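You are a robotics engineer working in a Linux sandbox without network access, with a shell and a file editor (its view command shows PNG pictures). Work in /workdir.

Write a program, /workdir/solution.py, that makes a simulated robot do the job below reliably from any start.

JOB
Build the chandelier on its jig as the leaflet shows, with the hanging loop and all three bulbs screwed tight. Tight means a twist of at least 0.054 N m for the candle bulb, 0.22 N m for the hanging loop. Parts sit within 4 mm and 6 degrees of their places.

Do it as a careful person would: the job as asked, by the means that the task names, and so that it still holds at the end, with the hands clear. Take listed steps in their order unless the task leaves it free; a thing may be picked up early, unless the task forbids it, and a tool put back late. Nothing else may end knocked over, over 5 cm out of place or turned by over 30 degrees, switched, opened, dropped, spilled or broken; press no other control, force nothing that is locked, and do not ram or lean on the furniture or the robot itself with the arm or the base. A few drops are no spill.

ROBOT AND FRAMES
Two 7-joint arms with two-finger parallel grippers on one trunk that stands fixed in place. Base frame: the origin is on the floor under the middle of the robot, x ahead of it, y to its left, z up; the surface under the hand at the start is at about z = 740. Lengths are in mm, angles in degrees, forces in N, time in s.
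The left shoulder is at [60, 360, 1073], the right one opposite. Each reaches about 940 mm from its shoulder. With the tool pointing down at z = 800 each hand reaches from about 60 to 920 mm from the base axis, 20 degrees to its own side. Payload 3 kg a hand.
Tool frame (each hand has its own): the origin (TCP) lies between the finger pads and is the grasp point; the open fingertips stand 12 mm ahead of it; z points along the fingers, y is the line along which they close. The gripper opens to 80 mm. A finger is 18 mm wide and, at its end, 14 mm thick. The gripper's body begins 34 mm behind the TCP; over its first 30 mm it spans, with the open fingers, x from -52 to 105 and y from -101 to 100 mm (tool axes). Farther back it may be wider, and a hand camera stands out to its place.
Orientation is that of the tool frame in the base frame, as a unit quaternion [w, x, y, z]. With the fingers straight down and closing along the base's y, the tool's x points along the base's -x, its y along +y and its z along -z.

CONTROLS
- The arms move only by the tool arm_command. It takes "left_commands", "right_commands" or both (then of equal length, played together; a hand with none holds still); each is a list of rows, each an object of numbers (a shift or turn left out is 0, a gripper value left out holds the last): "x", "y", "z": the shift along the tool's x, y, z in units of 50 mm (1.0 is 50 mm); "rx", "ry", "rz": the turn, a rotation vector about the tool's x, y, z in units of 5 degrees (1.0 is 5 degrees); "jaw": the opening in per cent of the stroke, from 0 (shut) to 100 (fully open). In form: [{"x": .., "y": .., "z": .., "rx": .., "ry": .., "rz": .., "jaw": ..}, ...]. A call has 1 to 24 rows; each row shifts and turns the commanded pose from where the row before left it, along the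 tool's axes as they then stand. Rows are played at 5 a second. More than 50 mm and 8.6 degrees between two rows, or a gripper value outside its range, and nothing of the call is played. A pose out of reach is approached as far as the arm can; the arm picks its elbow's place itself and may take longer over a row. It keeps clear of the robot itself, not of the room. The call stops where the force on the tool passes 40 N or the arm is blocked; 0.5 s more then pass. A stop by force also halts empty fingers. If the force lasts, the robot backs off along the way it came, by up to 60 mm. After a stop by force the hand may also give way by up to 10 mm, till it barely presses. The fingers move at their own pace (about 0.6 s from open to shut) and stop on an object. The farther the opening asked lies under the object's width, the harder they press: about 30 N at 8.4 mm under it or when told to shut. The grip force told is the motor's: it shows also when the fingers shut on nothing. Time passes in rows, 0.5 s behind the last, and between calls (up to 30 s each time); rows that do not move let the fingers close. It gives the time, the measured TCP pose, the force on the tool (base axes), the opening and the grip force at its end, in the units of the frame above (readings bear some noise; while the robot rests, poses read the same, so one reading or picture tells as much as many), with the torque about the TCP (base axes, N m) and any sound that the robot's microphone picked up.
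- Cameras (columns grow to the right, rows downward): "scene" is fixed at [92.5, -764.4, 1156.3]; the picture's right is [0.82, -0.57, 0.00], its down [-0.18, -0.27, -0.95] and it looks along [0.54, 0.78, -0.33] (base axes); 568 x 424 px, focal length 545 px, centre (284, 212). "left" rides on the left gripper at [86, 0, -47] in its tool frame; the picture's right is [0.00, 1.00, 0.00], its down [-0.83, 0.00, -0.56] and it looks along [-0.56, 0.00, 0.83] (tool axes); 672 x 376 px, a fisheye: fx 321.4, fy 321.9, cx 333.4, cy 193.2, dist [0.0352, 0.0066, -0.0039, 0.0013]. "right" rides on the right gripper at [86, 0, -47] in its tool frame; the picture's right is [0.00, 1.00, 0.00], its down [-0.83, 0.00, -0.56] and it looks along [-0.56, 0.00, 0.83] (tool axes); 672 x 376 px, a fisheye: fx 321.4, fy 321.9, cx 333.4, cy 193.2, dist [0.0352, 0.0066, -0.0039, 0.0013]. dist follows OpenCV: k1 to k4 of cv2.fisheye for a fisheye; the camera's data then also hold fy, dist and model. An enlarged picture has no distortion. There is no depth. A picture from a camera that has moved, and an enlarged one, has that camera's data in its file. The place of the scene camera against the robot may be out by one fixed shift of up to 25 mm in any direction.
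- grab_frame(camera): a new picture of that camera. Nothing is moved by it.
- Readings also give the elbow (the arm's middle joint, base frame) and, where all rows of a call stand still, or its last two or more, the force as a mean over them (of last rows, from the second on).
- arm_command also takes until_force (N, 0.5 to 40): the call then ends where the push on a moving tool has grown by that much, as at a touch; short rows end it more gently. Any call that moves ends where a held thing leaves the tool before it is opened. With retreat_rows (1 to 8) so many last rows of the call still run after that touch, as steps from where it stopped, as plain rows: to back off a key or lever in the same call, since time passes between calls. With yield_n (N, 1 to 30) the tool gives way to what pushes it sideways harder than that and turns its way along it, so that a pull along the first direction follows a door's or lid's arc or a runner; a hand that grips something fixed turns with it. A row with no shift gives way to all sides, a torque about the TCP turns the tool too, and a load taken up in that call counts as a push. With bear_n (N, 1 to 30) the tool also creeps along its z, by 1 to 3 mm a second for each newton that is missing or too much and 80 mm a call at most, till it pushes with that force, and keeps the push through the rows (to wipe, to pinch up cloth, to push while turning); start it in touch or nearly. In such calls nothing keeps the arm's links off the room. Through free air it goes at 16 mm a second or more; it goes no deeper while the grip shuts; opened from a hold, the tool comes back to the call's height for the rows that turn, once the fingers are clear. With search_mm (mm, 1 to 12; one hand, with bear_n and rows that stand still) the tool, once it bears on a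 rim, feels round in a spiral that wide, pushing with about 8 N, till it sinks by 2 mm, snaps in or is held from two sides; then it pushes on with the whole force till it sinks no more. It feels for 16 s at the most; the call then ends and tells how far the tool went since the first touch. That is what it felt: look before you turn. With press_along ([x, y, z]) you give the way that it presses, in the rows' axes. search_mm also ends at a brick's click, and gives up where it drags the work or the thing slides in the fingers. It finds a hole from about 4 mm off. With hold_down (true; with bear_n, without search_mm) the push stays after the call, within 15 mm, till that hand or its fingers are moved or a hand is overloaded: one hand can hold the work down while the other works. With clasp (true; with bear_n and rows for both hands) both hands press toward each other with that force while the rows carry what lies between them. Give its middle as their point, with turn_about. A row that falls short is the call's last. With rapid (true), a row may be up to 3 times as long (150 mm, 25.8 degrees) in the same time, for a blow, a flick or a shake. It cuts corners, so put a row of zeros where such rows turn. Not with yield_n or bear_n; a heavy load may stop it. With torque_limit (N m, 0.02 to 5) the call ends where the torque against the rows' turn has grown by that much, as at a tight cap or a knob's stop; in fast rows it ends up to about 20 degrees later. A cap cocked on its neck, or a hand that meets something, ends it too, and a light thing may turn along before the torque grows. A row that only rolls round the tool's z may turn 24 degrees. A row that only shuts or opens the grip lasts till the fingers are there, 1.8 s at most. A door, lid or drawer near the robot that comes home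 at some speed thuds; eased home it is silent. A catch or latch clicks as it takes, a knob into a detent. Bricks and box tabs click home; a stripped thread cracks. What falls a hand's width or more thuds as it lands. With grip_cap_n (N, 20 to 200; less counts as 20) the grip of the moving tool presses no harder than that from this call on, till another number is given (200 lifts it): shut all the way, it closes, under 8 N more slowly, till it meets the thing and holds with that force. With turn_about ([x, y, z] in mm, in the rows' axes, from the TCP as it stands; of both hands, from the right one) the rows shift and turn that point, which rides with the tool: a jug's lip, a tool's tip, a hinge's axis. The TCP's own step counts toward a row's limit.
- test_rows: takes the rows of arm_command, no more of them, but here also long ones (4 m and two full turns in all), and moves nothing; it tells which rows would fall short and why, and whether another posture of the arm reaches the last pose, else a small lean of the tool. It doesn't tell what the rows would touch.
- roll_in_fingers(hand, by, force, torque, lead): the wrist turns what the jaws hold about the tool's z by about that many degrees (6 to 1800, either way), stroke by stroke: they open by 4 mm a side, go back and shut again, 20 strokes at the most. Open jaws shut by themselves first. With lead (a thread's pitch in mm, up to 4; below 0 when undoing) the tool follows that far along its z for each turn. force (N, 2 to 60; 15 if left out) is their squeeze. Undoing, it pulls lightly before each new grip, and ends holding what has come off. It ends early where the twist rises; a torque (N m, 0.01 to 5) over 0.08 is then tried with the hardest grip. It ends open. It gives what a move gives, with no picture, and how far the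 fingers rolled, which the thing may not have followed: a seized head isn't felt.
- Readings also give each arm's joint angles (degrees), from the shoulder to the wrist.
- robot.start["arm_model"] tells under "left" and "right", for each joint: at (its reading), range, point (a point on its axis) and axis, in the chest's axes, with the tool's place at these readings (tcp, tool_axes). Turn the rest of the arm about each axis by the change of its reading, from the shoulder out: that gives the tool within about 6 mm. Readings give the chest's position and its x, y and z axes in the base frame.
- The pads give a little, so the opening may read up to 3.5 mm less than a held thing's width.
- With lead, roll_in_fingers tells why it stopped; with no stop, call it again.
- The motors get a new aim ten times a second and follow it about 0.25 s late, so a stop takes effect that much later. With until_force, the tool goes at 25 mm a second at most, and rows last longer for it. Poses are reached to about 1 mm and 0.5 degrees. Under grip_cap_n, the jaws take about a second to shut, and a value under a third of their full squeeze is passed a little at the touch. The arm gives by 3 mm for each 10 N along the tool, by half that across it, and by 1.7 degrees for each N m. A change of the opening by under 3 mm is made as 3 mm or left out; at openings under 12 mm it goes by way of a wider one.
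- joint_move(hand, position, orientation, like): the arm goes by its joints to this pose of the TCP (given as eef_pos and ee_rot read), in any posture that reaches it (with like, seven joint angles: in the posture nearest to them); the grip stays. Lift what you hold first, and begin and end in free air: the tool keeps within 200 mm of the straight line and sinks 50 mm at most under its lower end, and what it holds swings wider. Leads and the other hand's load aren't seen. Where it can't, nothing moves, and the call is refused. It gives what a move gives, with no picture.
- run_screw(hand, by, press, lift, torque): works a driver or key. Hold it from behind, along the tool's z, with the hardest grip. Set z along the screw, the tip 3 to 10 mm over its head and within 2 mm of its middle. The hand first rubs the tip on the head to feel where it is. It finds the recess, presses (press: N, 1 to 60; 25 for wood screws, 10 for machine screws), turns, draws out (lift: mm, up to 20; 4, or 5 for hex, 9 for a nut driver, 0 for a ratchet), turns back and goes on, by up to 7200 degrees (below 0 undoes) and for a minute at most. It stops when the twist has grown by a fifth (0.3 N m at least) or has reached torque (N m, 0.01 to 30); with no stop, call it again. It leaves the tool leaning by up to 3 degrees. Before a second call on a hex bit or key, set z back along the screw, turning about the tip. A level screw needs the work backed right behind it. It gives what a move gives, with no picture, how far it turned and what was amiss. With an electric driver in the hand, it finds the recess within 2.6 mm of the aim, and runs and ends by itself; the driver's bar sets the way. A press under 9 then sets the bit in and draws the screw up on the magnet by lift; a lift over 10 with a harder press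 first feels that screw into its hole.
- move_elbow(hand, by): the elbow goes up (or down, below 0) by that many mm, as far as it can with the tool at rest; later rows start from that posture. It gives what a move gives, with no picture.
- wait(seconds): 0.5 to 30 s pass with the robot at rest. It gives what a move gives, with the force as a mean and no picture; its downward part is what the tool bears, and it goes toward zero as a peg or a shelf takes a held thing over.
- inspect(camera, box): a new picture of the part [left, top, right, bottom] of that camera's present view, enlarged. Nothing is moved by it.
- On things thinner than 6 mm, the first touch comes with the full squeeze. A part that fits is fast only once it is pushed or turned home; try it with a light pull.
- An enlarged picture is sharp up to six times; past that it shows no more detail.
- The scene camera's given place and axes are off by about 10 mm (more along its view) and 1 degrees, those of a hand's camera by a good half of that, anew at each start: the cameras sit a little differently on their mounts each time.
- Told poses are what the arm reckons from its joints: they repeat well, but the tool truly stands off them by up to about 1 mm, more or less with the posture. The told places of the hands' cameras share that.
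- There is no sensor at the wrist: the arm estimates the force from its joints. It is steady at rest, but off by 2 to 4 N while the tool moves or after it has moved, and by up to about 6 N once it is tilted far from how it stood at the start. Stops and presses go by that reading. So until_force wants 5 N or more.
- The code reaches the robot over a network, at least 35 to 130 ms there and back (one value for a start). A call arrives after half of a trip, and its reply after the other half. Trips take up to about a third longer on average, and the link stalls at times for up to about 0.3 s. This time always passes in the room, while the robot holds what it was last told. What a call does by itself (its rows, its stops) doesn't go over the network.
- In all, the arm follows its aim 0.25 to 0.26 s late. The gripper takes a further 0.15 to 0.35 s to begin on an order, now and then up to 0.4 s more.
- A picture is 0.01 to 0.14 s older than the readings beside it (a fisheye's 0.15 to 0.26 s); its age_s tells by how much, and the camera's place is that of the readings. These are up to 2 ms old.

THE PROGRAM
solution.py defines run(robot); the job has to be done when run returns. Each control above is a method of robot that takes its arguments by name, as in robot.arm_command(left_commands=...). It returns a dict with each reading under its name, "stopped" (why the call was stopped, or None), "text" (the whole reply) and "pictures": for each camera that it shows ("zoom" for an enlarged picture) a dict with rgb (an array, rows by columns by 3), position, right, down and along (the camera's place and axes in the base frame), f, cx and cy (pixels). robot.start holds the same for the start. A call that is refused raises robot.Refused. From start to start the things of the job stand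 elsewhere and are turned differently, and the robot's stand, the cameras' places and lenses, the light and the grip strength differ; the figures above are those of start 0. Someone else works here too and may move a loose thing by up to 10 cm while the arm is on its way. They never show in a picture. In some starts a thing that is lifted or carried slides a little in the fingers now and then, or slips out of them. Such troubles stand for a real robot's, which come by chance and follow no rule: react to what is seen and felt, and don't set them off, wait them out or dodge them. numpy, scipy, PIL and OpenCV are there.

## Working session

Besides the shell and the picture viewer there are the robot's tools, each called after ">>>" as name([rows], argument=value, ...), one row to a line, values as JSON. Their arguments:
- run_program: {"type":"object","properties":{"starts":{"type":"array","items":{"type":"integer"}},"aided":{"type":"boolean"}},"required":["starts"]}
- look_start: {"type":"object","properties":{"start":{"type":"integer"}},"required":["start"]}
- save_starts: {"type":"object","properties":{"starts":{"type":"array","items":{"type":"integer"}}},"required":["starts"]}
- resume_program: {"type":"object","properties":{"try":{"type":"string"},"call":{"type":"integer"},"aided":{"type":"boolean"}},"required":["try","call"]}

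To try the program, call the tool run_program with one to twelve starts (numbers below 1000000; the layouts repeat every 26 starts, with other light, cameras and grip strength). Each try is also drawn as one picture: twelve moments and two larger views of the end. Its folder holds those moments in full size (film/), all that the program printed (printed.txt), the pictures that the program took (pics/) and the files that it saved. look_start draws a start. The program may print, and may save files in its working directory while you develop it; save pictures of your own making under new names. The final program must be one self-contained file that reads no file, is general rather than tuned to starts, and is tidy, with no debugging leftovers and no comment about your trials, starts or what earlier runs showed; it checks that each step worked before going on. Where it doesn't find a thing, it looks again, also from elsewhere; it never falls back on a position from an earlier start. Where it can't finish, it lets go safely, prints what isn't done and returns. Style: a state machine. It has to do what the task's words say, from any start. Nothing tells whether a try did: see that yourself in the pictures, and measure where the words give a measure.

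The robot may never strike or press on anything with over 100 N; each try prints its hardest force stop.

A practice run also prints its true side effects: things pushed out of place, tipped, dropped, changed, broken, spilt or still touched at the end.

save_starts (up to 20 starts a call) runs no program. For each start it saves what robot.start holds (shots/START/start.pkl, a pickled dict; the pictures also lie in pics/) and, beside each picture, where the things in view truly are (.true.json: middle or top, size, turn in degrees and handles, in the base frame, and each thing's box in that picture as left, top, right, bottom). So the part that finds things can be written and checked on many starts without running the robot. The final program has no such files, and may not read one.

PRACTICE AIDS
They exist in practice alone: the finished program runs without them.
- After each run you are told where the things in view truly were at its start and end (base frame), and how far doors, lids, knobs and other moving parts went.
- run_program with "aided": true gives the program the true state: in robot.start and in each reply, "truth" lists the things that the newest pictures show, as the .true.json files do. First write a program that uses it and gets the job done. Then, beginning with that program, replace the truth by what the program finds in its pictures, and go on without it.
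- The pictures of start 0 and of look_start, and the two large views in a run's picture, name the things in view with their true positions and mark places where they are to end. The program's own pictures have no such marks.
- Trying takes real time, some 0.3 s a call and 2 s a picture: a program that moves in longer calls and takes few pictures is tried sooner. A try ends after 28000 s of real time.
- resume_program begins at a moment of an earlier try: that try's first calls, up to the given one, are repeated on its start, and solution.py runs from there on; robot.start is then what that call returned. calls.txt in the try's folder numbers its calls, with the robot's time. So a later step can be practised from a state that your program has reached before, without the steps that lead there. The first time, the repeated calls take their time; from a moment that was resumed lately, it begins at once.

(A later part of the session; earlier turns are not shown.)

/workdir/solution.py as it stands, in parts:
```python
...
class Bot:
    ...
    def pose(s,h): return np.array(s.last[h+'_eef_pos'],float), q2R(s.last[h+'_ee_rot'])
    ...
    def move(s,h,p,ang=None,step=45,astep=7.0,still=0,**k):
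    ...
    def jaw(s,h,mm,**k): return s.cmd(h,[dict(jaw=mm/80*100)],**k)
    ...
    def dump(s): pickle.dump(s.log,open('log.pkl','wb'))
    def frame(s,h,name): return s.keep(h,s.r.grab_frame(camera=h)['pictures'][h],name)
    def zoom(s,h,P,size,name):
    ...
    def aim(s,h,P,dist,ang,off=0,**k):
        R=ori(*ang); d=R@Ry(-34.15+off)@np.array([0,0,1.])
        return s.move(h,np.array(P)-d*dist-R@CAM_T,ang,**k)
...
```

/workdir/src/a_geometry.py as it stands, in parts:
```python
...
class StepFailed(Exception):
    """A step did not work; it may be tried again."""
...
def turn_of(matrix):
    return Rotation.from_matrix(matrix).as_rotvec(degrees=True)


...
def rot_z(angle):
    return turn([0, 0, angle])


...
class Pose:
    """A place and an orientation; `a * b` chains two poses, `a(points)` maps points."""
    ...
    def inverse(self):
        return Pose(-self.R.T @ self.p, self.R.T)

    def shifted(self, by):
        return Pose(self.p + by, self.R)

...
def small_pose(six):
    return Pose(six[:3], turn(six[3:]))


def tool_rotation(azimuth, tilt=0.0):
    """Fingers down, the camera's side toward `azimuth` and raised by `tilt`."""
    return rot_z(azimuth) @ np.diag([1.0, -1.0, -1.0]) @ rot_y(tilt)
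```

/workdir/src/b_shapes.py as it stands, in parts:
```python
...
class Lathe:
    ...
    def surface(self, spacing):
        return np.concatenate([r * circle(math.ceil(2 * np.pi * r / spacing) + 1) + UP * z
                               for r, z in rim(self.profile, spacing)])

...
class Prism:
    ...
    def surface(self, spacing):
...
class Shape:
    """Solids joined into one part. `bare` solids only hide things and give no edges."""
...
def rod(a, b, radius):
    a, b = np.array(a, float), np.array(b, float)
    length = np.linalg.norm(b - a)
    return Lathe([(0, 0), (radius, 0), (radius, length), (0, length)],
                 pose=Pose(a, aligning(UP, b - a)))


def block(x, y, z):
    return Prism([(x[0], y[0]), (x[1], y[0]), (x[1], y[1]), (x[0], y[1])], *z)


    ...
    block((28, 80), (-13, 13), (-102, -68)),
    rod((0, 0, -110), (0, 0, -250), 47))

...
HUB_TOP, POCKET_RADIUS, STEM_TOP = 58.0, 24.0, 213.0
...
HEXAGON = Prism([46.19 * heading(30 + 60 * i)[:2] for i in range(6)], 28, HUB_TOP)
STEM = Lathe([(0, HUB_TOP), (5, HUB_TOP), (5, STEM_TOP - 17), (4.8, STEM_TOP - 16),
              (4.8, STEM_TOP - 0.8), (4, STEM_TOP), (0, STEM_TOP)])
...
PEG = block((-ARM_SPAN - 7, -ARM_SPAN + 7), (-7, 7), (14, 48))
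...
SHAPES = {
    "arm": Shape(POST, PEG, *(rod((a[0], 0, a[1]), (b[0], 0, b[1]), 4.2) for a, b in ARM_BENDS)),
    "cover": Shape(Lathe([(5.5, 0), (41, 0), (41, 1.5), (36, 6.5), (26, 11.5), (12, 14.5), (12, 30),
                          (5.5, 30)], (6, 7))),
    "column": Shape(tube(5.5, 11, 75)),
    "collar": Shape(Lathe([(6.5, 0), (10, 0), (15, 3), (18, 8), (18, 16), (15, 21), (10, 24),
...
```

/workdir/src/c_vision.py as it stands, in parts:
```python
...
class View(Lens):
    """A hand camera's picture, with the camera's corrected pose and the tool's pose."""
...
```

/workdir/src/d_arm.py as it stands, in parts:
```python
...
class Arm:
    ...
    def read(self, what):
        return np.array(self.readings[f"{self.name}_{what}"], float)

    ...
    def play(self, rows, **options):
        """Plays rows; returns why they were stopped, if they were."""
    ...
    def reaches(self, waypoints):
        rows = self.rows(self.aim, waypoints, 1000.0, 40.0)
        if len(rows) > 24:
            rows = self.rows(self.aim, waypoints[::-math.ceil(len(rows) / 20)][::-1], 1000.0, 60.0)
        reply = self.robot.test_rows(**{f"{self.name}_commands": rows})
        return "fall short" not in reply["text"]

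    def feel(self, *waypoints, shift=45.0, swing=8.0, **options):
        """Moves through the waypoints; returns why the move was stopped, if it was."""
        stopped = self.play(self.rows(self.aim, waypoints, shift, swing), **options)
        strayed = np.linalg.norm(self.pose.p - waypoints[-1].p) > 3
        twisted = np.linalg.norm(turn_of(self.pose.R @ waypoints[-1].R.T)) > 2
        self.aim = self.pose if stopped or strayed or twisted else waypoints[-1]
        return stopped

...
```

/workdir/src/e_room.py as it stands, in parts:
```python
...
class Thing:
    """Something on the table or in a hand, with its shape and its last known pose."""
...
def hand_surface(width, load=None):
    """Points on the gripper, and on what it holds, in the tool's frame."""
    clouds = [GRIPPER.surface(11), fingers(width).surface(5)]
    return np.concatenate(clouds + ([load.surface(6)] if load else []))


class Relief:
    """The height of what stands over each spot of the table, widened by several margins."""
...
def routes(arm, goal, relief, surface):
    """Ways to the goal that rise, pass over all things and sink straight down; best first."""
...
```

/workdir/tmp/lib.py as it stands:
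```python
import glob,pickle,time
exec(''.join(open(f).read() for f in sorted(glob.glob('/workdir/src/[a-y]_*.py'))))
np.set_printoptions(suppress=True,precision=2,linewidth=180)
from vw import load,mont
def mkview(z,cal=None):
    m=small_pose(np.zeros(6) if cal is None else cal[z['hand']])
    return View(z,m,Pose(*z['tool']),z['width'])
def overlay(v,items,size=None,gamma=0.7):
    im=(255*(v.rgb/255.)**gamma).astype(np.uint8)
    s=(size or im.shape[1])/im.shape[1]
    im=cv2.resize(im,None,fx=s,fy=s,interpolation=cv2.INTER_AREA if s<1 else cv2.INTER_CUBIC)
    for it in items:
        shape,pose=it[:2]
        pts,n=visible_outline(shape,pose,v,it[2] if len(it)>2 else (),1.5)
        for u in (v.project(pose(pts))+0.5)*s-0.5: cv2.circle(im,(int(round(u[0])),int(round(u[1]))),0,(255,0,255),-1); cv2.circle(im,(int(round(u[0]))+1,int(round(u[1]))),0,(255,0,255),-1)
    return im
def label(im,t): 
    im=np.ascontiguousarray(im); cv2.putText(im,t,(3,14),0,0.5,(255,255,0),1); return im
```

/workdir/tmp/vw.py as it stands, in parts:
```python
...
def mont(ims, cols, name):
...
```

```bash
cd /workdir; sed -i 's/rod((0, 0, -110), (0, 0, -250), 47))/rod((0, 0, -250), (0, 0, -110), 47))/' src/b_shapes.py
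cat > tmp/dev.py <<'E'

# ---- development harness ----
import pickle, os, time, traceback, sys
np.set_printoptions(suppress=True, precision=1, linewidth=200)
LOG = open('dev.txt', 'w') if __name__ != 'offline' else sys.stdout
def log(*a):
    print(*a, file=LOG); LOG.flush()
COUNT = [0]
TRUTH = {}
class Spy:
    def __init__(s, robot):
        s.r = robot; s.start = robot.start; s.Refused = robot.Refused; s.calls = open('calls_dev.txt', 'w')
    def __getattr__(s, name):
        def f(**k):
            t = time.time()
            try:
                r = getattr(s.r, name)(**k)
            except s.r.Refused as e:
                print('REFUSED', name, e, file=s.calls); s.calls.flush(); raise
            COUNT[0] += 1
            h = k.get('hand') or k.get('camera') or ('left' if 'left_commands' in k else 'right')
            o = {a: (len(b) if a.endswith('commands') else b) for a, b in k.items()}
            if h + '_eef_pos' in r and name not in ('inspect', 'grab_frame', 'test_rows'):
                print(COUNT[0], '%.1f' % r['time'], name, o, 'p', np.array(r[h + '_eef_pos']), 'F', np.array(r[h + '_force']), 'M', r[h + '_moment'], 'w', r[h + '_grip_width'], r[h + '_finger_force'], r['stopped'],
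                      '|', ' '.join(l for l in r['text'].split('\n') if not l.startswith(('left_', 'right_', 'time', 'chest'))) [:400], '%.1fs' % (time.time() - t), file=s.calls)
            else:
                print(COUNT[0], name, o, r['text'][:200].replace('\n', ' ') if name == 'test_rows' else '', '%.1fs' % (time.time() - t), file=s.calls)
            s.calls.flush()
            if r.get('truth') is not None: TRUTH['now'] = r['truth']
            return r
        return f
_view = Arm.view
def _keep(self, data):
    v = _view(self, data)
    z = dict(data, hand=self.name, tool=(v.tool.p, v.tool.R), width=self.width, mount=(self.mount.p, self.mount.R), truth=TRUTH.get('now'), n=COUNT[0])
    z['jpg'] = cv2.imencode('.png', z.pop('rgb')[:, :, ::-1])[1]
    os.makedirs('v', exist_ok=True) if False else None
    pickle.dump(z, open('v%04d.pkl' % COUNT[0], 'wb'))
    v.n = COUNT[0]
    return v
Arm.view = _keep
_fit = fit_shape
FITS = []
def fit_shape(shape, views, guess, spread, frame=None, others=(), search=0.0):
    f = _fit(shape, views, guess, spread, frame, others, search)
    name = next((k for k, s in SHAPES.items() if s is shape), '?')
    ns = [getattr(v, 'n', 0) for v in views]
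    log('   fit', name, ns, 'at', f.pose.p, 'd', f.pose.p - guess.p, 'r', turn_of(f.pose.R @ guess.R.T), 'score %.2f' % f.score)
    FITS.append((name, ns, (guess.p, guess.R), (f.pose.p, f.pose.R), f.score))
    pickle.dump(FITS, open('fits.pkl', 'wb'))
    return f
E
cat > build.py <<'E'
import sys,glob
parts=[open(f).read().rstrip('\n')+'\n' for f in sorted(glob.glob('/workdir/src/*.py'))]
parts+=[open('/workdir/tmp/'+f).read() for f in sys.argv[1:]]
src='\n\n'.join(parts)
compile(src,'solution.py','exec')
open('/workdir/solution.py','w').write(src)
print(len(src.split('\n')),'lines')
E
python3 - <<'E'
import pickle
print(pickle.load(open('/workdir/tmp/cal0.pkl','rb')))
E
cat > tmp/x0.py <<'E'
SHAPES['hub']=Shape(HEXAGON,STEM)
SHAPES['stem']=Shape(STEM)
class Bench:
    def __init__(s,robot):
        s.robot=robot=Spy(robot)
        rd=dict(robot.start)
        if 'arm_model' not in rd or 'left' not in rd.get('pictures',{}):
            s0=pickle.load(open('/workdir/shots/0/start.pkl','rb')); rd['arm_model']=s0['arm_model']; rd['pictures']=s0['pictures']
        s.L,s.R=[Arm(robot,n,rd) for n in HANDS]
        c=pickle.load(open('/workdir/tmp/cal0.pkl','rb'))
        for a in (s.L,s.R): a.mount=small_pose(c[a.name]); a.load=None
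        T=lambda k,x,y:Thing(k,Pose((x,y,740)))
        s.t=dict(hub=T('hub',560,50),cover=T('cover',676,-363),column=T('column',374,-183),collar=T('collar',614,-80),
          cup0=T('cup',712,140),cup1=T('cup',594,505),cup2=T('cup',416,482),sleeve0=T('sleeve',559,208),sleeve1=T('sleeve',411,-19),sleeve2=T('sleeve',477,330),
          shade0=T('shade',758,26),shade1=T('shade',484,-97),shade2=T('shade',450,-208))
        for i in range(3): s.t['arm%d'%i]=Thing('arm',Pose((570,260+70*i,748),rot_z(180)))
        s.t['leaf']=Thing('leaf',Pose(),Shape(block((790,900),(180,540),(990,1000))))
        s.t['rack']=Thing('rack',Pose(),Shape(block((652,688),(235,425),(740,778))))
        s.t['plate']=Thing('plate',Pose((560,50,740)),Shape(block((-66,66),(-76,76),(0,13)),rod((0,0,0),(0,0,42),56)))
    def relief(s,without=()):
        return Relief(740,[t.surface(2) for t in s.t.values() if t not in without])
    def travel(s,a,goal,without=()):
        wo=[*without]+([a.load[0]] if a.load else [])
        load=Thing(a.load[0].kind,a.load[1]) if a.load else None
        for way in routes(a,goal,s.relief(wo),hand_surface(a.width,load)):
            if a.reaches(way):
                a.move(*way,goal,goal); log('  travel',a.name,goal.p,'err',a.pose.p-goal.p,turn_of(a.pose.R@goal.R.T)); return
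            log('  no reach')
        raise StepFailed('no way')
    def look(s,a,P,dist,az,tilt):
        R=tool_rotation(az,tilt); c=Pose(R=R)*CAMERA
        s.travel(a,Pose(np.array(P)-c.axis*dist-c.p,R))
def st(a,tag=''):
    log('  ',tag,a.name,a.pose.p,'aim',a.aim.p-a.pose.p,'F',a.read('force'),'M',a.readings[a.name+'_moment'],'w %.1f'%a.width,a.read('finger_force'))
def tr(name):
    t=TRUTH.get('now') or []
    t=t['things'] if isinstance(t,dict) else t
    log('   truth',[(x['centre'],x['yaw'],x['tilt']) for x in t if name in x['name']])
def run(robot):
    b=Bench(robot)
    try: experiment(b)
    except Exception: log(traceback.format_exc()); print('EXC')
E
cat > tmp/x1.py <<'E'
def experiment(b):
    L,R=b.L,b.R
    b.travel(R,Pose((330,-430,1100),tool_rotation(180)))
    hub=b.t['hub']; V=[]
    for az,t in ((180,15),(90,15)):
        b.look(L,(560,50,830),300,az,t); V.append(L.zoom(hub.surface(10),12))
    hub.pose=fit_shape(hub.shape,V,hub.pose,[3,3,3,0,0,2],search=5).pose
    fit_shape(SHAPES['stem'],V,hub.pose,[3,3,3,0,0,0])
    for i,ang in ((0,0),(1,120)):
        arm=b.t['arm%d'%i]
        L.jaw(45)
        g=Pose(arm.pose((0,0,101)),tool_rotation(90))
        b.travel(L,g.shifted(UP*70))
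        v=L.zoom(arm.surface(10),10); tr('arm')
        arm.pose=fit_shape(arm.shape,[v],arm.pose,[3,3,1,0,0,2],search=5).pose
        g=Pose(arm.pose((0,0,101)),tool_rotation(90))
        L.feel(g,shift=15); st(L,'down')
        L.jaw(0); st(L,'shut')
        G=L.pose.inverse()*arm.pose
        for k in range(3):
            log(L.feel(L.aim.shifted(UP*12),shift=4)); st(L,'lift')
        L.move(L.aim.shifted(UP*40),L.aim.shifted(UP*40),L.aim.shifted(UP*40)); st(L,'up')
        arm.pose=L.pose*G
        v=L.zoom(arm.surface(10),10); tr('arm')
        v2=L.zoom(arm.pose(PEG.surface(5)),10)
        arm.pose=fit_shape(arm.shape,[v,v2],arm.pose,[1,1,1,2,2,3],frame=L.pose).pose
        G=L.pose.inverse()*arm.pose; L.load=(arm,G); log('G',G.p,turn_of(G.R))
        goal=hub.pose*Pose(R=rot_z(ang))*Pose((124,0,HUB_TOP-30))
        tool=goal*G.inverse()
        b.travel(L,tool.shifted(UP*40))
        arm.pose=L.pose*G
        v=L.zoom(np.vstack([arm.pose(PEG.surface(5)),goal(PEG.surface(5))]),10); L.frame(); tr('arm')
        for h in (28,22):
            L.feel(L.aim.shifted(tool.p+UP*h-L.pose.p),shift=5); st(L,'near'); log('   err',L.pose.p-tool.p,turn_of(L.pose.R@tool.R.T))
        v=L.zoom(goal(PEG.surface(5))+UP*10,10)
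        log(L.feel(L.aim.shifted(-UP*28),shift=2,until_force=5)); st(L,'in'); log('   err',L.pose.p-tool.p,turn_of(L.pose.R@tool.R.T))
        v=L.zoom(goal(PEG.surface(5))+UP*10,10); L.frame(); tr('arm')
        if L.pose.p[2]-tool.p[2]>8:
            L.play([{}]*2,bear_n=4,search_mm=3); L.aim=L.pose; st(L,'search'); log('   err',L.pose.p-tool.p)
            v=L.zoom(goal(PEG.surface(5))+UP*10,10); tr('arm')
        L.jaw(45); st(L,'open'); L.load=None; arm.pose=goal
        L.move(L.aim.shifted(UP*40),L.aim.shifted(UP*40)); v=L.zoom(arm.surface(10),10); tr('arm')
        arm.pose=fit_shape(arm.shape,[v],arm.pose,[1,1,3,1,1,1],search=5).pose
E
python3 build.py dev.py x0.py x1.py
```

```text
{'left': array([ 0.2851225 ,  4.10165971,  5.29857226,  0.04836379, -0.50484837,
        0.25625113]), 'right': array([-7.61707456,  0.70818477, -3.19590572,  0.5434267 , -0.30046929,
       -0.6541585 ])}
909 lines
```

>>> run_program(starts=[0], aided=true)

```text
start 0: the program ran to its end; ended at 27 s after 20 calls; force stops 0; side effects: lamp arm0 is still touched; picture: runs/010_start0/film.png
truly, at the start (base frame, mm): chandelier arm middle [617.0, 260.0, 803.0], turned -180.0 degrees; brass cup middle [712.0, 140.0, 747.0], turned 62.0 degrees; candle sleeve middle [559.0, 208.0, 765.0], turned 173.0 degrees; glass shade middle [758.0, 26.0, 795.0], turned 4.0 degrees; chandelier arm middle [617.0, 330.0, 803.0], turned -180.0 degrees; brass cup middle [594.0, 505.0, 747.0], turned -76.0 degrees; candle sleeve middle [411.0, -19.0, 765.0], turned 6.0 degrees; glass shade middle [484.0, -97.0, 795.0], turned -119.0 degrees; chandelier arm middle [617.0, 400.0, 803.0], turned -180.0 degrees; brass cup middle [416.0, 482.0, 747.0], turned 149.0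 degrees; candle sleeve middle [477.0, 330.0, 765.0], turned 36.0 degrees; glass shade middle [450.0, -208.0, 795.0], turned 84.0 degrees; hub cover middle [676.0, -363.0, 755.0], turned -179.0 degrees; stem column middle [374.0, -183.0, 777.0], turned -20.0 degrees; brass collar middle [614.0, -80.0, 752.0], turned 87.0 degrees; candle bulb middle [419.0, 96.0, 756.0], turned -26.0 degrees
truly, at the end (base frame, mm): chandelier arm middle [615.0, 260.0, 879.0], turned -180.0 degrees; brass cup middle [712.0, 140.0, 747.0], turned 62.0 degrees; candle sleeve middle [559.0, 208.0, 765.0], turned 173.0 degrees; glass shade middle [758.0, 26.0, 795.0], turned 4.0 degrees; chandelier arm middle [617.0, 330.0, 803.0], turned -180.0 degrees; brass cup middle [594.0, 505.0, 747.0], turned -76.0 degrees; candle sleeve middle [411.0, -19.0, 765.0], turned 6.0 degrees; glass shade middle [484.0, -97.0, 795.0], turned -119.0 degrees; chandelier arm middle [617.0, 400.0, 803.0], turned -180.0 degrees; brass cup middle [416.0, 482.0, 747.0], turned 149.0 degrees; candle sleeve middle [477.0, 330.0, 765.0], turned 36.0 degrees; glass shade middle [450.0, -208.0, 795.0], turned 84.0 degrees; hub cover middle [676.0, -363.0, 755.0], turned -179.0 degrees; stem column middle [374.0, -183.0, 777.0], turned -20.0 degrees; brass collar middle [614.0, -80.0, 752.0], turned 87.0 degrees; candle bulb middle [419.0, 96.0, 756.0], turned -26.0 degrees
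EXC
```

```bash
cd /workdir/runs/010_start0; ls; cat dev.txt; cut -c1-330 calls_dev.txt
```

```text
calls.txt
calls_dev.txt
dev.txt
film
film.png
fits.pkl
pics
printed.txt
solution.py
v0005.pkl
v0008.pkl
v0012.pkl
v0019.pkl
v0020.pkl
  travel right [ 330. -430. 1100.] err [-0.4  0.1  0.6] [0. 0. 0.]
  travel left [ 532.5   50.  1045.7] err [ 0.2 -0.3  0.5] [-0.  -0.2  0. ]
  travel left [ 560.    77.5 1045.7] err [ 0.  -0.5 -0.3] [-0.2 -0.2 -0.1]
   fit hub [5, 8] at [557.9  50.3 738.6] d [-2.1  0.3 -1.4] r [0.  0.  0.1] score 0.66
   fit stem [5, 8] at [557.9  50.2 739.7] d [ 0.  -0.   1.1] r [ 0.  0. -0.] score 0.70
  travel left [570. 260. 919.] err [-0.5 -0.6  0.2] [-0.  -0.2  0.2]
   truth [([617.0, 260.0, 803.0], -180.0, 0), ([617.0, 330.0, 803.0], -180.0, 0), ([617.0, 400.0, 803.0], -180.0, 0)]
   fit arm [12] at [567.9 259.1 746.9] d [-2.1 -0.9 -1.1] r [-0.   0.   0.3] score 0.51
   down left [568.8 259.2 848.2] aim [-0.9 -0.1 -0.3] F [-0.4  1.  -1.3] M [-0.08, 0.08, 0.06] w 44.9 0.0
   shut left [568.7 259.1 847.9] aim [-0.8  0.  -0. ] F [ 0.2  1.  -1.4] M [-0.12, 0.18, 0.06] w 17.4 30.1
None
   lift left [568.5 258.8 860.3] aim [-0.6  0.3 -0.4] F [-0.8  0.7 -2.6] M [0.12, -0.13, -0.14] w 17.4 29.7
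None
   lift left [568.1 258.7 871.8] aim [-0.2  0.4  0.1] F [-1.   1.9 -2.2] M [-0.11, -0.02, -0.1] w 17.4 30.0
None
   lift left [568.  258.7 883.6] aim [-0.1  0.4  0.3] F [-0.9  1.5 -2.4] M [-0.09, 0.0, -0.05] w 17.4 30.3
   up left [567.5 258.9 924.3] aim [ 0.4  0.2 -0.4] F [-0.9 -0.4 -2.6] M [0.05, -0.09, -0.13] w 17.4 30.6
   truth [([615.0, 260.0, 879.0], -180.0, 0), ([617.0, 330.0, 803.0], -180.0, 0), ([617.0, 400.0, 803.0], -180.0, 0)]
   fit arm [19, 20] at [566.4 259.3 823.4] d [-0.   0.4  0.1] r [ 0.  -0.4 -0.1] score 0.58
G [  0.4  -1.1 100.9] [ 127.1 -127.3    0.2]
Traceback (most recent call last):
  File "solution.py", line 862, in run
    try: experiment(b)
         ~~~~~~~~~~^^^
  File "solution.py", line 895, in experiment
    b.travel(L,tool.shifted(UP*40))
    ~~~~~~~~^^^^^^^^^^^^^^^^^^^^^^^
  File "solution.py", line 850, in travel
    raise StepFailed('no way')
<run_path>.StepFailed: no way

1 test_rows {'right_commands': 15} every row is in reach 0.2s
2 4.2 arm_command {'right_commands': 17} p [ 329.6 -429.9 1100.6] F [ 0.   0.9 -0.8] M [-0.13, -0.11, -0.01] w 79.9 0.1 None | right joints allow a turn about the tool's z of: [190.0, -250.0] 2.2s
3 test_rows {'left_commands': 12} every row is in reach 0.2s
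4 7.8 arm_command {'left_commands': 14} p [ 532.7   49.7 1046.2] F [-0.2  0.4  0.2] M [0.0, 0.01, 0.06] w 79.9 0.0 None | left joints allow a turn about the tool's z of: [240.0, -90.0] 1.8s
5 inspect {'camera': 'left', 'box': [278, 121, 394, 275]}  1.4s
6 test_rows {'left_commands': 17} every row is in reach 0.2s
7 12.5 arm_command {'left_commands': 19} p [ 560.    77.  1045.4] F [-0.8  1.4  0.7] M [-0.06, -0.17, -0.06] w 79.9 0.0 None | left joints allow a turn about the tool's z of: [160.0, -170.0] 2.5s
8 inspect {'camera': 'left', 'box': [282, 115, 387, 275]}  1.1s
9 14.2 arm_command {'left_commands': 1} p [ 559.9   77.  1045.4] F [-0.8  1.3  0.7] M [-0.05, -0.17, -0.06] w 44.9 0.0 None | left joints allow a turn about the tool's z of: [160.0, -170.0] 1.3s
10 test_rows {'left_commands': 12} every row is in reach 0.3s
11 17.8 arm_command {'left_commands': 14} p [569.5 259.4 919.2] F [-1.2  2.6  1.1] M [-0.26, 0.01, 0.08] w 44.9 0.0 None | left joints allow a turn about the tool's z of: [130.0, -200.0] 1.6s
12 inspect {'camera': 'left', 'box': [294, 93, 526, 239]}  1.2s
13 19.9 arm_command {'left_commands': 5} p [568.8 259.2 848.2] F [-0.4  1.  -1.3] M [-0.08, 0.08, 0.06] w 44.9 0.0 None | left joints allow a turn about the tool's z of: [170.0, -240.0] 0.9s
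14 21.6 arm_command {'left_commands': 1} p [568.7 259.1 847.9] F [ 0.2  1.  -1.4] M [-0.12, 0.18, 0.06] w 17.4 30.1 None | left joints allow a turn about the tool's z of: [170.0, -240.0] 2.4s
15 22.8 arm_command {'left_commands': 3} p [568.5 258.8 860.3] F [-0.8  0.7 -2.6] M [0.12, -0.13, -0.14] w 17.4 29.7 None | left joints allow a turn about the tool's z of: [170.0, -240.0] 2.1s
16 24.1 arm_command {'left_commands': 3} p [568.1 258.7 871.8] F [-1.   1.9 -2.2] M [-0.11, -0.02, -0.1] w 17.4 30.0 None | left joints allow a turn about the tool's z of: [170.0, -240.0] 2.0s
17 25.3 arm_command {'left_commands': 3} p [568.  258.7 883.6] F [-0.9  1.5 -2.4] M [-0.09, 0.0, -0.05] w 17.4 30.3 None | left joints allow a turn about the tool's z of: [140.0, -200.0] 2.1s
18 26.5 arm_command {'left_commands': 3} p [567.5 258.9 924.3] F [-0.9 -0.4 -2.6] M [0.05, -0.09, -0.13] w 17.4 30.6 None | left joints allow a turn about the tool's z of: [130.0, -200.0] 1.5s
19 inspect {'camera': 'left', 'box': [272, 133, 596, 376]}  1.1s
20 inspect {'camera': 'left', 'box': [488, 145, 589, 246]}  1.1s
```

```bash
cd /workdir; cat > tmp/show.py <<'E'
import sys
from lib import *
def loadv(run,n):
    z=pickle.load(open('/workdir/runs/%s/v%04d.pkl'%(run,n),'rb')); z['rgb']=cv2.imdecode(z['jpg'],1)[:,:,::-1].copy()
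    v=View(z,Pose(*z['mount']),Pose(*z['tool']),z['width']); v.n=n; return v
SHAPES['hub']=Shape(HEXAGON,STEM); SHAPES['stem']=Shape(STEM)
def show(run,ns,cols=3,size=500,out='/workdir/tmp/a.png',fit=True):
    try: F=pickle.load(open('/workdir/runs/%s/fits.pkl'%run,'rb'))
    except Exception: F=[]
    ims=[]
    for n in ns:
        v=loadv(run,n)
        items={}
        for f in F:
            if n in f[1] and f[0] in SHAPES and fit: items[(f[0],tuple((f[3][0]/15).round()))]=(SHAPES[f[0]],Pose(*f[3]))
        s=size*v.rgb.shape[1]/max(v.rgb.shape[:2])
        ims.append(label(overlay(v,list(items.values()),s),str(n)))
    mont(ims,cols,out)
if __name__=='__main__':
    a=sys.argv
    show(a[1],[int(x) for x in a[4:] if x!='-'],int(a[2]),int(a[3]),fit='-' not in a)
E
cd tmp; python3 show.py 010_start0 2 672 5 12 19 20; sed -i 's/tool_rotation(90))/tool_rotation(270 if i==0 else 90))/' x1.py; cd ..; python3 build.py dev.py x0.py x1.py
```

```text
909 lines
```

View /workdir/tmp/a.png

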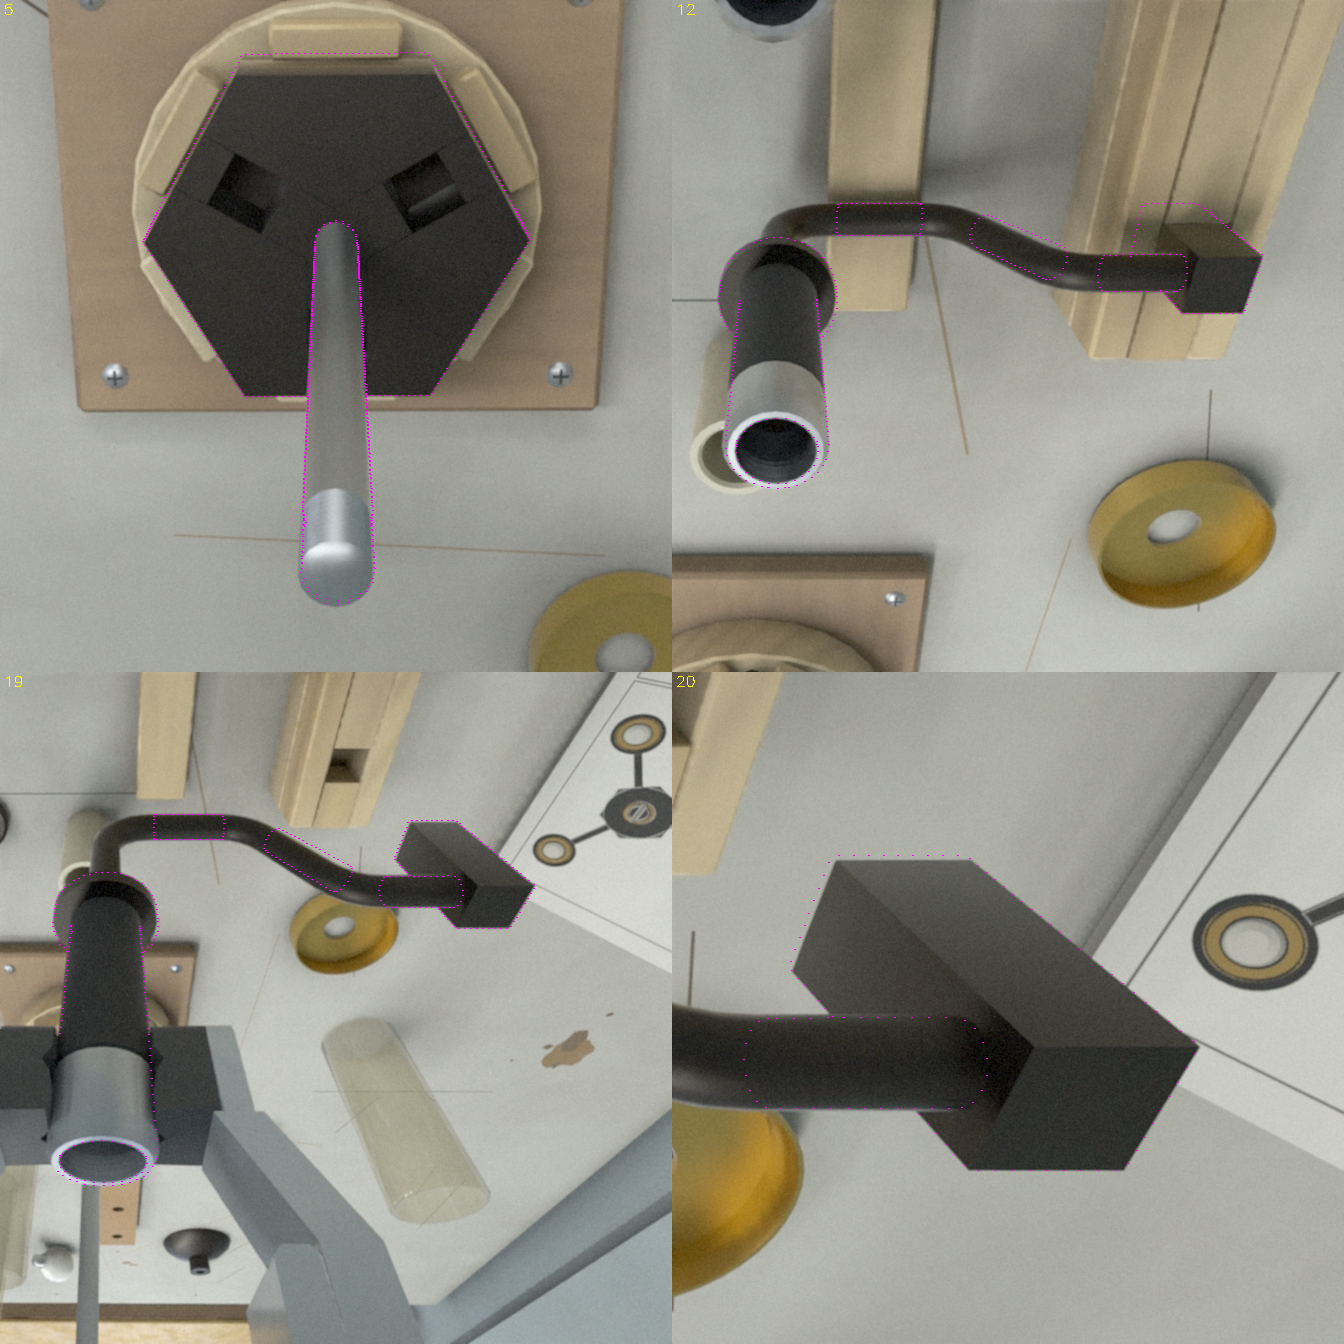

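>>> run_program(starts=[0], aided=true)

```text
start 0: the program ran to its end; ended at 94 s after 64 calls; force stops 0; side effects: none; picture: runs/011_start0/film.png
truly, at the start (base frame, mm): chandelier arm middle [617.0, 260.0, 803.0], turned -180.0 degrees; brass cup middle [712.0, 140.0, 747.0], turned 62.0 degrees; candle sleeve middle [559.0, 208.0, 765.0], turned 173.0 degrees; glass shade middle [758.0, 26.0, 795.0], turned 4.0 degrees; chandelier arm middle [617.0, 330.0, 803.0], turned -180.0 degrees; brass cup middle [594.0, 505.0, 747.0], turned -76.0 degrees; candle sleeve middle [411.0, -19.0, 765.0], turned 6.0 degrees; glass shade middle [484.0, -97.0, 795.0], turned -119.0 degrees; chandelier arm middle [617.0, 400.0, 803.0], turned -180.0 degrees; brass cup middle [416.0, 482.0, 747.0], turned 149.0 degrees; candle sleeve middle [477.0, 330.0, 765.0], turned 36.0 degrees; glass shade middle [450.0, -208.0, 795.0], turned 84.0 degrees; hub cover middle [676.0, -363.0, 755.0], turned -179.0 degrees; stem column middle [374.0, -183.0, 777.0], turned -20.0 degrees; brass collar middle [614.0, -80.0, 752.0], turned 87.0 degrees; candle bulb middle [419.0, 96.0, 756.0], turned -26.0 degrees
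truly, at the end (base frame, mm): chandelier arm middle [638.0, 49.0, 818.0], turned 0.0 degrees; brass cup middle [712.0, 140.0, 747.0], turned 62.0 degrees; candle sleeve middle [559.0, 208.0, 765.0], turned 173.0 degrees; glass shade middle [758.0, 26.0, 795.0], turned 4.0 degrees; chandelier arm middle [521.0, 117.0, 818.0], turned 120.0 degrees; brass cup middle [594.0, 505.0, 747.0], turned -76.0 degrees; candle sleeve middle [411.0, -19.0, 765.0], turned 6.0 degrees; glass shade middle [484.0, -97.0, 795.0], turned -119.0 degrees; chandelier arm middle [617.0, 400.0, 803.0], turned -180.0 degrees; brass cup middle [416.0, 482.0, 747.0], turned 149.0 degrees; candle sleeve middle [477.0, 330.0, 765.0], turned 36.0 degrees; glass shade middle [450.0, -208.0, 795.0], turned 84.0 degrees; hub cover middle [676.0, -363.0, 755.0], turned -179.0 degrees; stem column middle [374.0, -183.0, 777.0], turned -20.0 degrees; brass collar middle [614.0, -80.0, 752.0], turned 87.0 degrees; candle bulb middle [419.0, 96.0, 756.0], turned -26.0 degrees
```

```bash
cd /workdir/runs/011_start0; grep -v -e 'lift left' -e '^None' dev.txt | sed -n '9,200p' | cut -c1-200; grep -e until_force -e search calls_dev.txt | cut -c1-600
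```

```text
   down left [568.7 261.3 847.9] aim [ 0.   0.3 -0.5] F [-1.1  2.2  1. ] M [-0.17, -0.08, 0.15] w 44.9 0.2
   shut left [568.7 261.4 847.7] aim [ 0.   0.2 -0.3] F [-0.7  2.6  0.6] M [-0.21, -0.06, 0.16] w 17.4 30.2
   up left [568.6 261.4 923.6] aim [ 0.1  0.2 -0.2] F [-1.3  0.8 -2.6] M [0.0, -0.22, -0.06] w 17.4 30.2
   truth [([616.0, 260.0, 879.0], -180.0, 0), ([617.0, 330.0, 803.0], -180.0, 0), ([617.0, 400.0, 803.0], -180.0, 0)]
   fit arm [20, 21] at [568.5 261.9 822.7] d [-0.1  0.3  0.4] r [ 0.1 -0.2 -0. ] score 0.51
G [ -0.5   0.4 100.9] [126.9 127.6   0.3]
  travel left [681.4  50.8 907.4] err [-0.2  0.1  0.3] [-0.1 -0.1  0.2]
   truth [([635.0, 52.0, 863.0], 1.0, 0), ([617.0, 330.0, 803.0], -180.0, 0), ([617.0, 400.0, 803.0], -180.0, 0)]
   near left [681.6  51.  895.4] aim [-0.  -0.2 -0.2] F [-2.5  1.4  0.1] M [-0.12, -0.33, 0.03] w 17.4 30.0
   err [ 0.2  0.2 28. ] [-0.1 -0.1  0.2]
   near left [681.1  50.5 889.9] aim [ 0.2  0.1 -0.7] F [-0.2  2.9  1.2] M [-0.16, -0.08, 0.07] w 17.4 30.2
   err [-0.3 -0.3 22.5] [-0.1 -0.1  0.2]
stopped in row 5 (left hand): the force on the tool changed by as much as was asked; the commanded pose now lies on the row's line, as far along as the tool got
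   in left [682.5  50.1 884.1] aim [0. 0. 0.] F [-1.4  1.4  0.4] M [-0.07, -0.21, -0.02] w 17.4 30.4
   err [ 1.1 -0.7 16.7] [-0.1 -0.1  0.2]
   truth [([636.0, 51.0, 839.0], 1.0, 0), ([617.0, 330.0, 803.0], -180.0, 0), ([617.0, 400.0, 803.0], -180.0, 0)]
   search left [684.5  50.1 861.9] aim [0. 0. 0.] F [-0.9  2.3  2.8] M [-0.2, 0.0, 0.02] w 17.4 30.1
   err [ 3.1 -0.7 -5.5]
   truth [([637.0, 51.0, 818.0], 1.0, 1), ([617.0, 330.0, 803.0], -180.0, 0), ([617.0, 400.0, 803.0], -180.0, 0)]
   open left [684.4  50.1 861.9] aim [0.1 0.  0. ] F [-1.5  2.6  2.4] M [-0.19, -0.01, 0.05] w 45.4 0.1
   truth [([637.0, 51.0, 818.0], 0.0, 1), ([617.0, 330.0, 803.0], -180.0, 0), ([617.0, 400.0, 803.0], -180.0, 0)]
   fit arm [37] at [681.8  50.5 763.3] d [-0.2 -0.1 -3.2] r [-0.2  0.7  0.2] score 0.43
  travel left [570. 330. 919.] err [-0.4 -0.2  0.2] [-0.1  0.2  0.1]
   truth [([637.0, 51.0, 818.0], 0.0, 1), ([617.0, 330.0, 803.0], -180.0, 0), ([617.0, 400.0, 803.0], -180.0, 0)]
   fit arm [41] at [567.8 329.1 747.1] d [-2.2 -0.9 -0.9] r [-0.   0.   0.3] score 0.50
   down left [567.8 329.1 847.6] aim [0.  0.  0.5] F [-1.4  1.4  1.1] M [-0.12, -0.02, 0.09] w 45.4 0.0
   shut left [568.1 329.2 847.7] aim [-0.3 -0.1  0.4] F [-0.1  1.9  1.7] M [-0.21, -0.03, 0.12] w 17.4 30.6
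   up left [566.9 329.1 924. ] aim [0.9 0.  0.1] F [ 0.5  1.  -2.9] M [0.02, 0.03, -0.1] w 17.4 30.3
   truth [([637.0, 51.0, 818.0], 0.0, 1), ([615.0, 330.0, 879.0], 180.0, 1), ([617.0, 400.0, 803.0], -180.0, 0)]
   fit arm [48, 49] at [566.2 329.3 823.6] d [-0.9  0.1  0.2] r [ 0.  -0.3  0.1] score 0.57
G [  0.2  -1.  100.4] [ 126.8 -127.3    0.3]
  travel left [496.5 156.1 906.9] err [-0.1 -0.4 -0.2] [ 0.  -0.1  0.3]
   truth [([637.0, 51.0, 818.0], 0.0, 1), ([521.0, 116.0, 861.0], 120.0, 0), ([617.0, 400.0, 803.0], -180.0, 0)]
   near left [496.7 156.5 895. ] aim [-0.1  0.   0.2] F [0.3 1.6 1.7] M [-0.04, 0.01, 0.13] w 17.4 30.0
   err [ 0.2  0.4 28.1] [ 0.  -0.1  0.3]
   near left [496.2 156.2 889.2] aim [ 0.1 -0.1 -0.1] F [0.6 1.2 0.4] M [0.01, 0.05, 0.21] w 17.4 29.9
   err [-0.3  0.1 22.3] [ 0.  -0.1  0.2]
stopped in row 5 (left hand): the force on the tool changed by as much as was asked; the commanded pose now lies on the row's line, as far along as the tool got
   in left [496.5 156.7 883.8] aim [0. 0. 0.] F [-0.2  0.9 -2.4] M [-0.03, 0.06, 0.04] w 17.4 30.3
   err [ 0.   0.6 16.9] [ 0.  -0.1  0.2]
   truth [([637.0, 51.0, 818.0], 0.0, 1), ([521.0, 116.0, 838.0], 120.0, 0), ([617.0, 400.0, 803.0], -180.0, 0)]
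   search left [496.4 159.5 860.6] aim [0. 0. 0.] F [-2.2  1.9  1.7] M [-0.17, -0.17, -0.09] w 17.4 30.3
   err [-0.1  3.4 -6.3]
   truth [([638.0, 49.0, 818.0], 0.0, 1), ([521.0, 118.0, 817.0], 120.0, 2), ([617.0, 400.0, 803.0], -180.0, 0)]
   open left [496.4 159.6 860.5] aim [ 0.  -0.1  0.1] F [-1.8  1.5  0.2] M [-0.07, -0.19, -0.04] w 45.4 0.0
   truth [([638.0, 49.0, 818.0], 0.0, 1), ([521.0, 117.0, 818.0], 120.0, 1), ([617.0, 400.0, 803.0], -180.0, 0)]
   fit arm [64] at [495.7 158.  762.5] d [ 0.   0.5 -4. ] r [-0.4 -1.   0.3] score 0.35
30 43.6 arm_command {'left_commands': 14, 'until_force': 5} p [682.5  50.1 884.1] F [-1.4  1.4  0.4] M [-0.07, -0.21, -0.02] w 17.4 30.4 stopped in row 5 (left hand): the force on the tool changed by as much as was asked; the commanded pose now lies on the row's line, as far along as the tool got | left joints allow a turn about the tool's z of: [170.0, -200.0] stopped in row 5 (left hand): the force on the tool changed by as much as was asked; the commanded pose now lies on the row's line, as far along as the tool got 2.8s
33 49.3 arm_command {'left_commands': 2, 'bear_n': 4, 'search_mm': 3} p [684.5  50.1 861.9] F [-0.9  2.3  2.8] M [-0.2, 0.0, 0.02] w 17.4 30.1 stopped in row 2 (left hand): it sank and bears again, or is held from two sides; the commanded pose is now the measured one | left joints allow a turn about the tool's z of: [170.0, -200.0] the left tool went since the first touch: [1.5, -0.1, -21.2] stopped in row 2 (left hand): it sank and bears again, or is held from two sides; the commanded pose is now the measured one 6.3s
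57 75.6 arm_command {'left_commands': 14, 'until_force': 5} p [496.5 156.7 883.8] F [-0.2  0.9 -2.4] M [-0.03, 0.06, 0.04] w 17.4 30.3 stopped in row 5 (left hand): the force on the tool changed by as much as was asked; the commanded pose now lies on the row's line, as far along as the tool got | left joints allow a turn about the tool's z of: [120.0, -240.0] stopped in row 5 (left hand): the force on the tool changed by as much as was asked; the commanded pose now lies on the row's line, as far along as the tool got 1.9s
60 91.8 arm_command {'left_commands': 2, 'bear_n': 4, 'search_mm': 3} p [496.4 159.5 860.6] F [-2.2  1.9  1.7] M [-0.17, -0.17, -0.09] w 17.4 30.3 stopped in row 2 (left hand): it sank and bears again, or is held from two sides; the commanded pose is now the measured one | left joints allow a turn about the tool's z of: [120.0, -250.0] the left tool went since the first touch: [0.2, 2.8, -3.3] stopped in row 2 (left hand): it sank and bears again, or is held from two sides; the commanded pose is now the measured one 22.7s
```

```bash
cd /workdir; python3 - <<'E'
import json,numpy as np
for i in range(26):
    t=json.load(open(f'shots/{i}/pics/000_scene.true.json'))['things']
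    a=np.array([x['centre'] for x in t if x['name']=='chandelier arm']); J=np.array([a[0,0]-57,np.median(a[:,1])-280])
    d=lambda p:[int(np.hypot(p[0]-60,p[1]-s)) for s in (360,-360)]
    S=[J+124*np.array([np.cos(k),np.sin(k)]) for k in np.radians([0,120,240])]
    far=[(x['name'].split()[-1],min(d(x['centre']))) for x in t if min(d(x['centre']))>790]
    near=[(x['name'].split()[-1],int(min(np.hypot(*(np.array(x['centre'][:2])-s)) for s in S))) for x in t if min(np.hypot(*(np.array(x['centre'][:2])-s)) for s in S)<90]
    print(i,len(a),J,'stem',d(J),'far',d(S[0]),d(S[1]),d(S[2]),far,near)
E
```

```text
0 3 [560.  50.] stem [588, 646] far [696, 746] [482, 677] [605, 532] [] [('sleeve', 79), ('shade', 77), ('shade', 42)]
1 3 [ 510. -100.] stem [643, 519] far [735, 630] [524, 534] [687, 416] [] [('cup', 79), ('column', 53), ('bulb', 35)]
2 3 [560. -50.] stem [646, 588] far [746, 696] [532, 605] [677, 482] [] [('sleeve', 55), ('cup', 74), ('bulb', 45)]
3 3 [660.  50.] stem [675, 726] far [787, 832] [574, 746] [680, 617] [('shade', 845)] [('shade', 80), ('cup', 77), ('cover', 43)]
4 3 [610.  50.] stem [631, 686] far [741, 788] [528, 711] [642, 574] [] [('sleeve', 12), ('sleeve', 31), ('sleeve', 67)]
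5 3 [660.   0.] stem [699, 699] far [808, 808] [594, 712] [712, 594] [('sleeve', 824), ('bulb', 806)] [('cover', 73), ('column', 89)]
6 3 [610.   0.] stem [657, 657] far [764, 764] [549, 675] [675, 549] [] [('cup', 74), ('bulb', 77)]
7 3 [ 510. -100.] stem [643, 519] far [735, 630] [524, 534] [687, 416] [] [('shade', 71), ('cup', 14), ('sleeve', 86), ('sleeve', 78), ('column', 49)]
8 3 [610. 100.] stem [608, 717] far [722, 816] [511, 748] [610, 602] [] [('cup', 39), ('sleeve', 55), ('cup', 47), ('column', 70)]
9 3 [610. 100.] stem [608, 717] far [722, 816] [511, 748] [610, 602] [] [('cup', 79), ('shade', 74), ('sleeve', 54), ('bulb', 36)]
10 3 [710. 100.] stem [700, 796] far [816, 900] [607, 817] [693, 685] [('shade', 792), ('shade', 883), ('column', 832), ('bulb', 868)] [('shade', 67), ('cup', 40)]
11 3 [ 510. -100.] stem [643, 519] far [735, 630] [524, 534] [687, 416] [] [('cup', 69), ('sleeve', 65), ('sleeve', 46)]
12 3 [510. -50.] stem [608, 546] far [705, 652] [492, 569] [646, 437] [] [('cup', 76), ('sleeve', 57), ('shade', 77), ('cover', 80)]
13 3 [510.   0.] stem [576, 576] far [677, 677] [462, 607] [607, 462] [] [('bulb', 68)]
14 3 [560. -50.] stem [646, 588] far [746, 696] [532, 605] [677, 482] [] [('cup', 17), ('column', 68)]
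15 3 [660. -50.] stem [726, 675] far [832, 787] [617, 680] [746, 574] [('shade', 836), ('cup', 818)] [('sleeve', 19), ('shade', 89)]
16 3 [660. -50.] stem [726, 675] far [832, 787] [617, 680] [746, 574] [('shade', 892), ('cup', 809), ('bulb', 801)] [('sleeve', 54), ('cup', 28), ('shade', 64), ('sleeve', 58)]
17 3 [560.   0.] stem [616, 616] far [720, 720] [505, 640] [640, 505] [] [('cover', 58), ('bulb', 61)]
18 3 [610. -50.] stem [686, 631] far [788, 741] [574, 642] [711, 528] [] [('shade', 54), ('bulb', 34)]
19 3 [560.  50.] stem [588, 646] far [696, 746] [482, 677] [605, 532] [] [('shade', 74), ('cup', 29)]
20 3 [560.   0.] stem [616, 616] far [720, 720] [505, 640] [640, 505] [('column', 833)] [('sleeve', 35)]
21 3 [ 460. -150.] stem [648, 451] far [731, 564] [525, 463] [703, 353] [] [('sleeve', 58), ('sleeve', 77)]
22 3 [560. 100.] stem [563, 679] far [676, 775] [463, 716] [571, 562] [('cover', 828)] [('cup', 47), ('sleeve', 72), ('shade', 37), ('bulb', 41)]
23 3 [610.   0.] stem [657, 657] far [764, 764] [549, 675] [675, 549] [] [('cup', 10), ('sleeve', 16), ('sleeve', 53), ('shade', 41)]
24 3 [ 610. -100.] stem [717, 608] far [816, 722] [602, 610] [748, 511] [('bulb', 839)] [('shade', 69), ('cup', 48)]
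25 3 [560. -50.] stem [646, 588] far [746, 696] [532, 605] [677, 482] [] [('shade', 35), ('sleeve', 41)]
```

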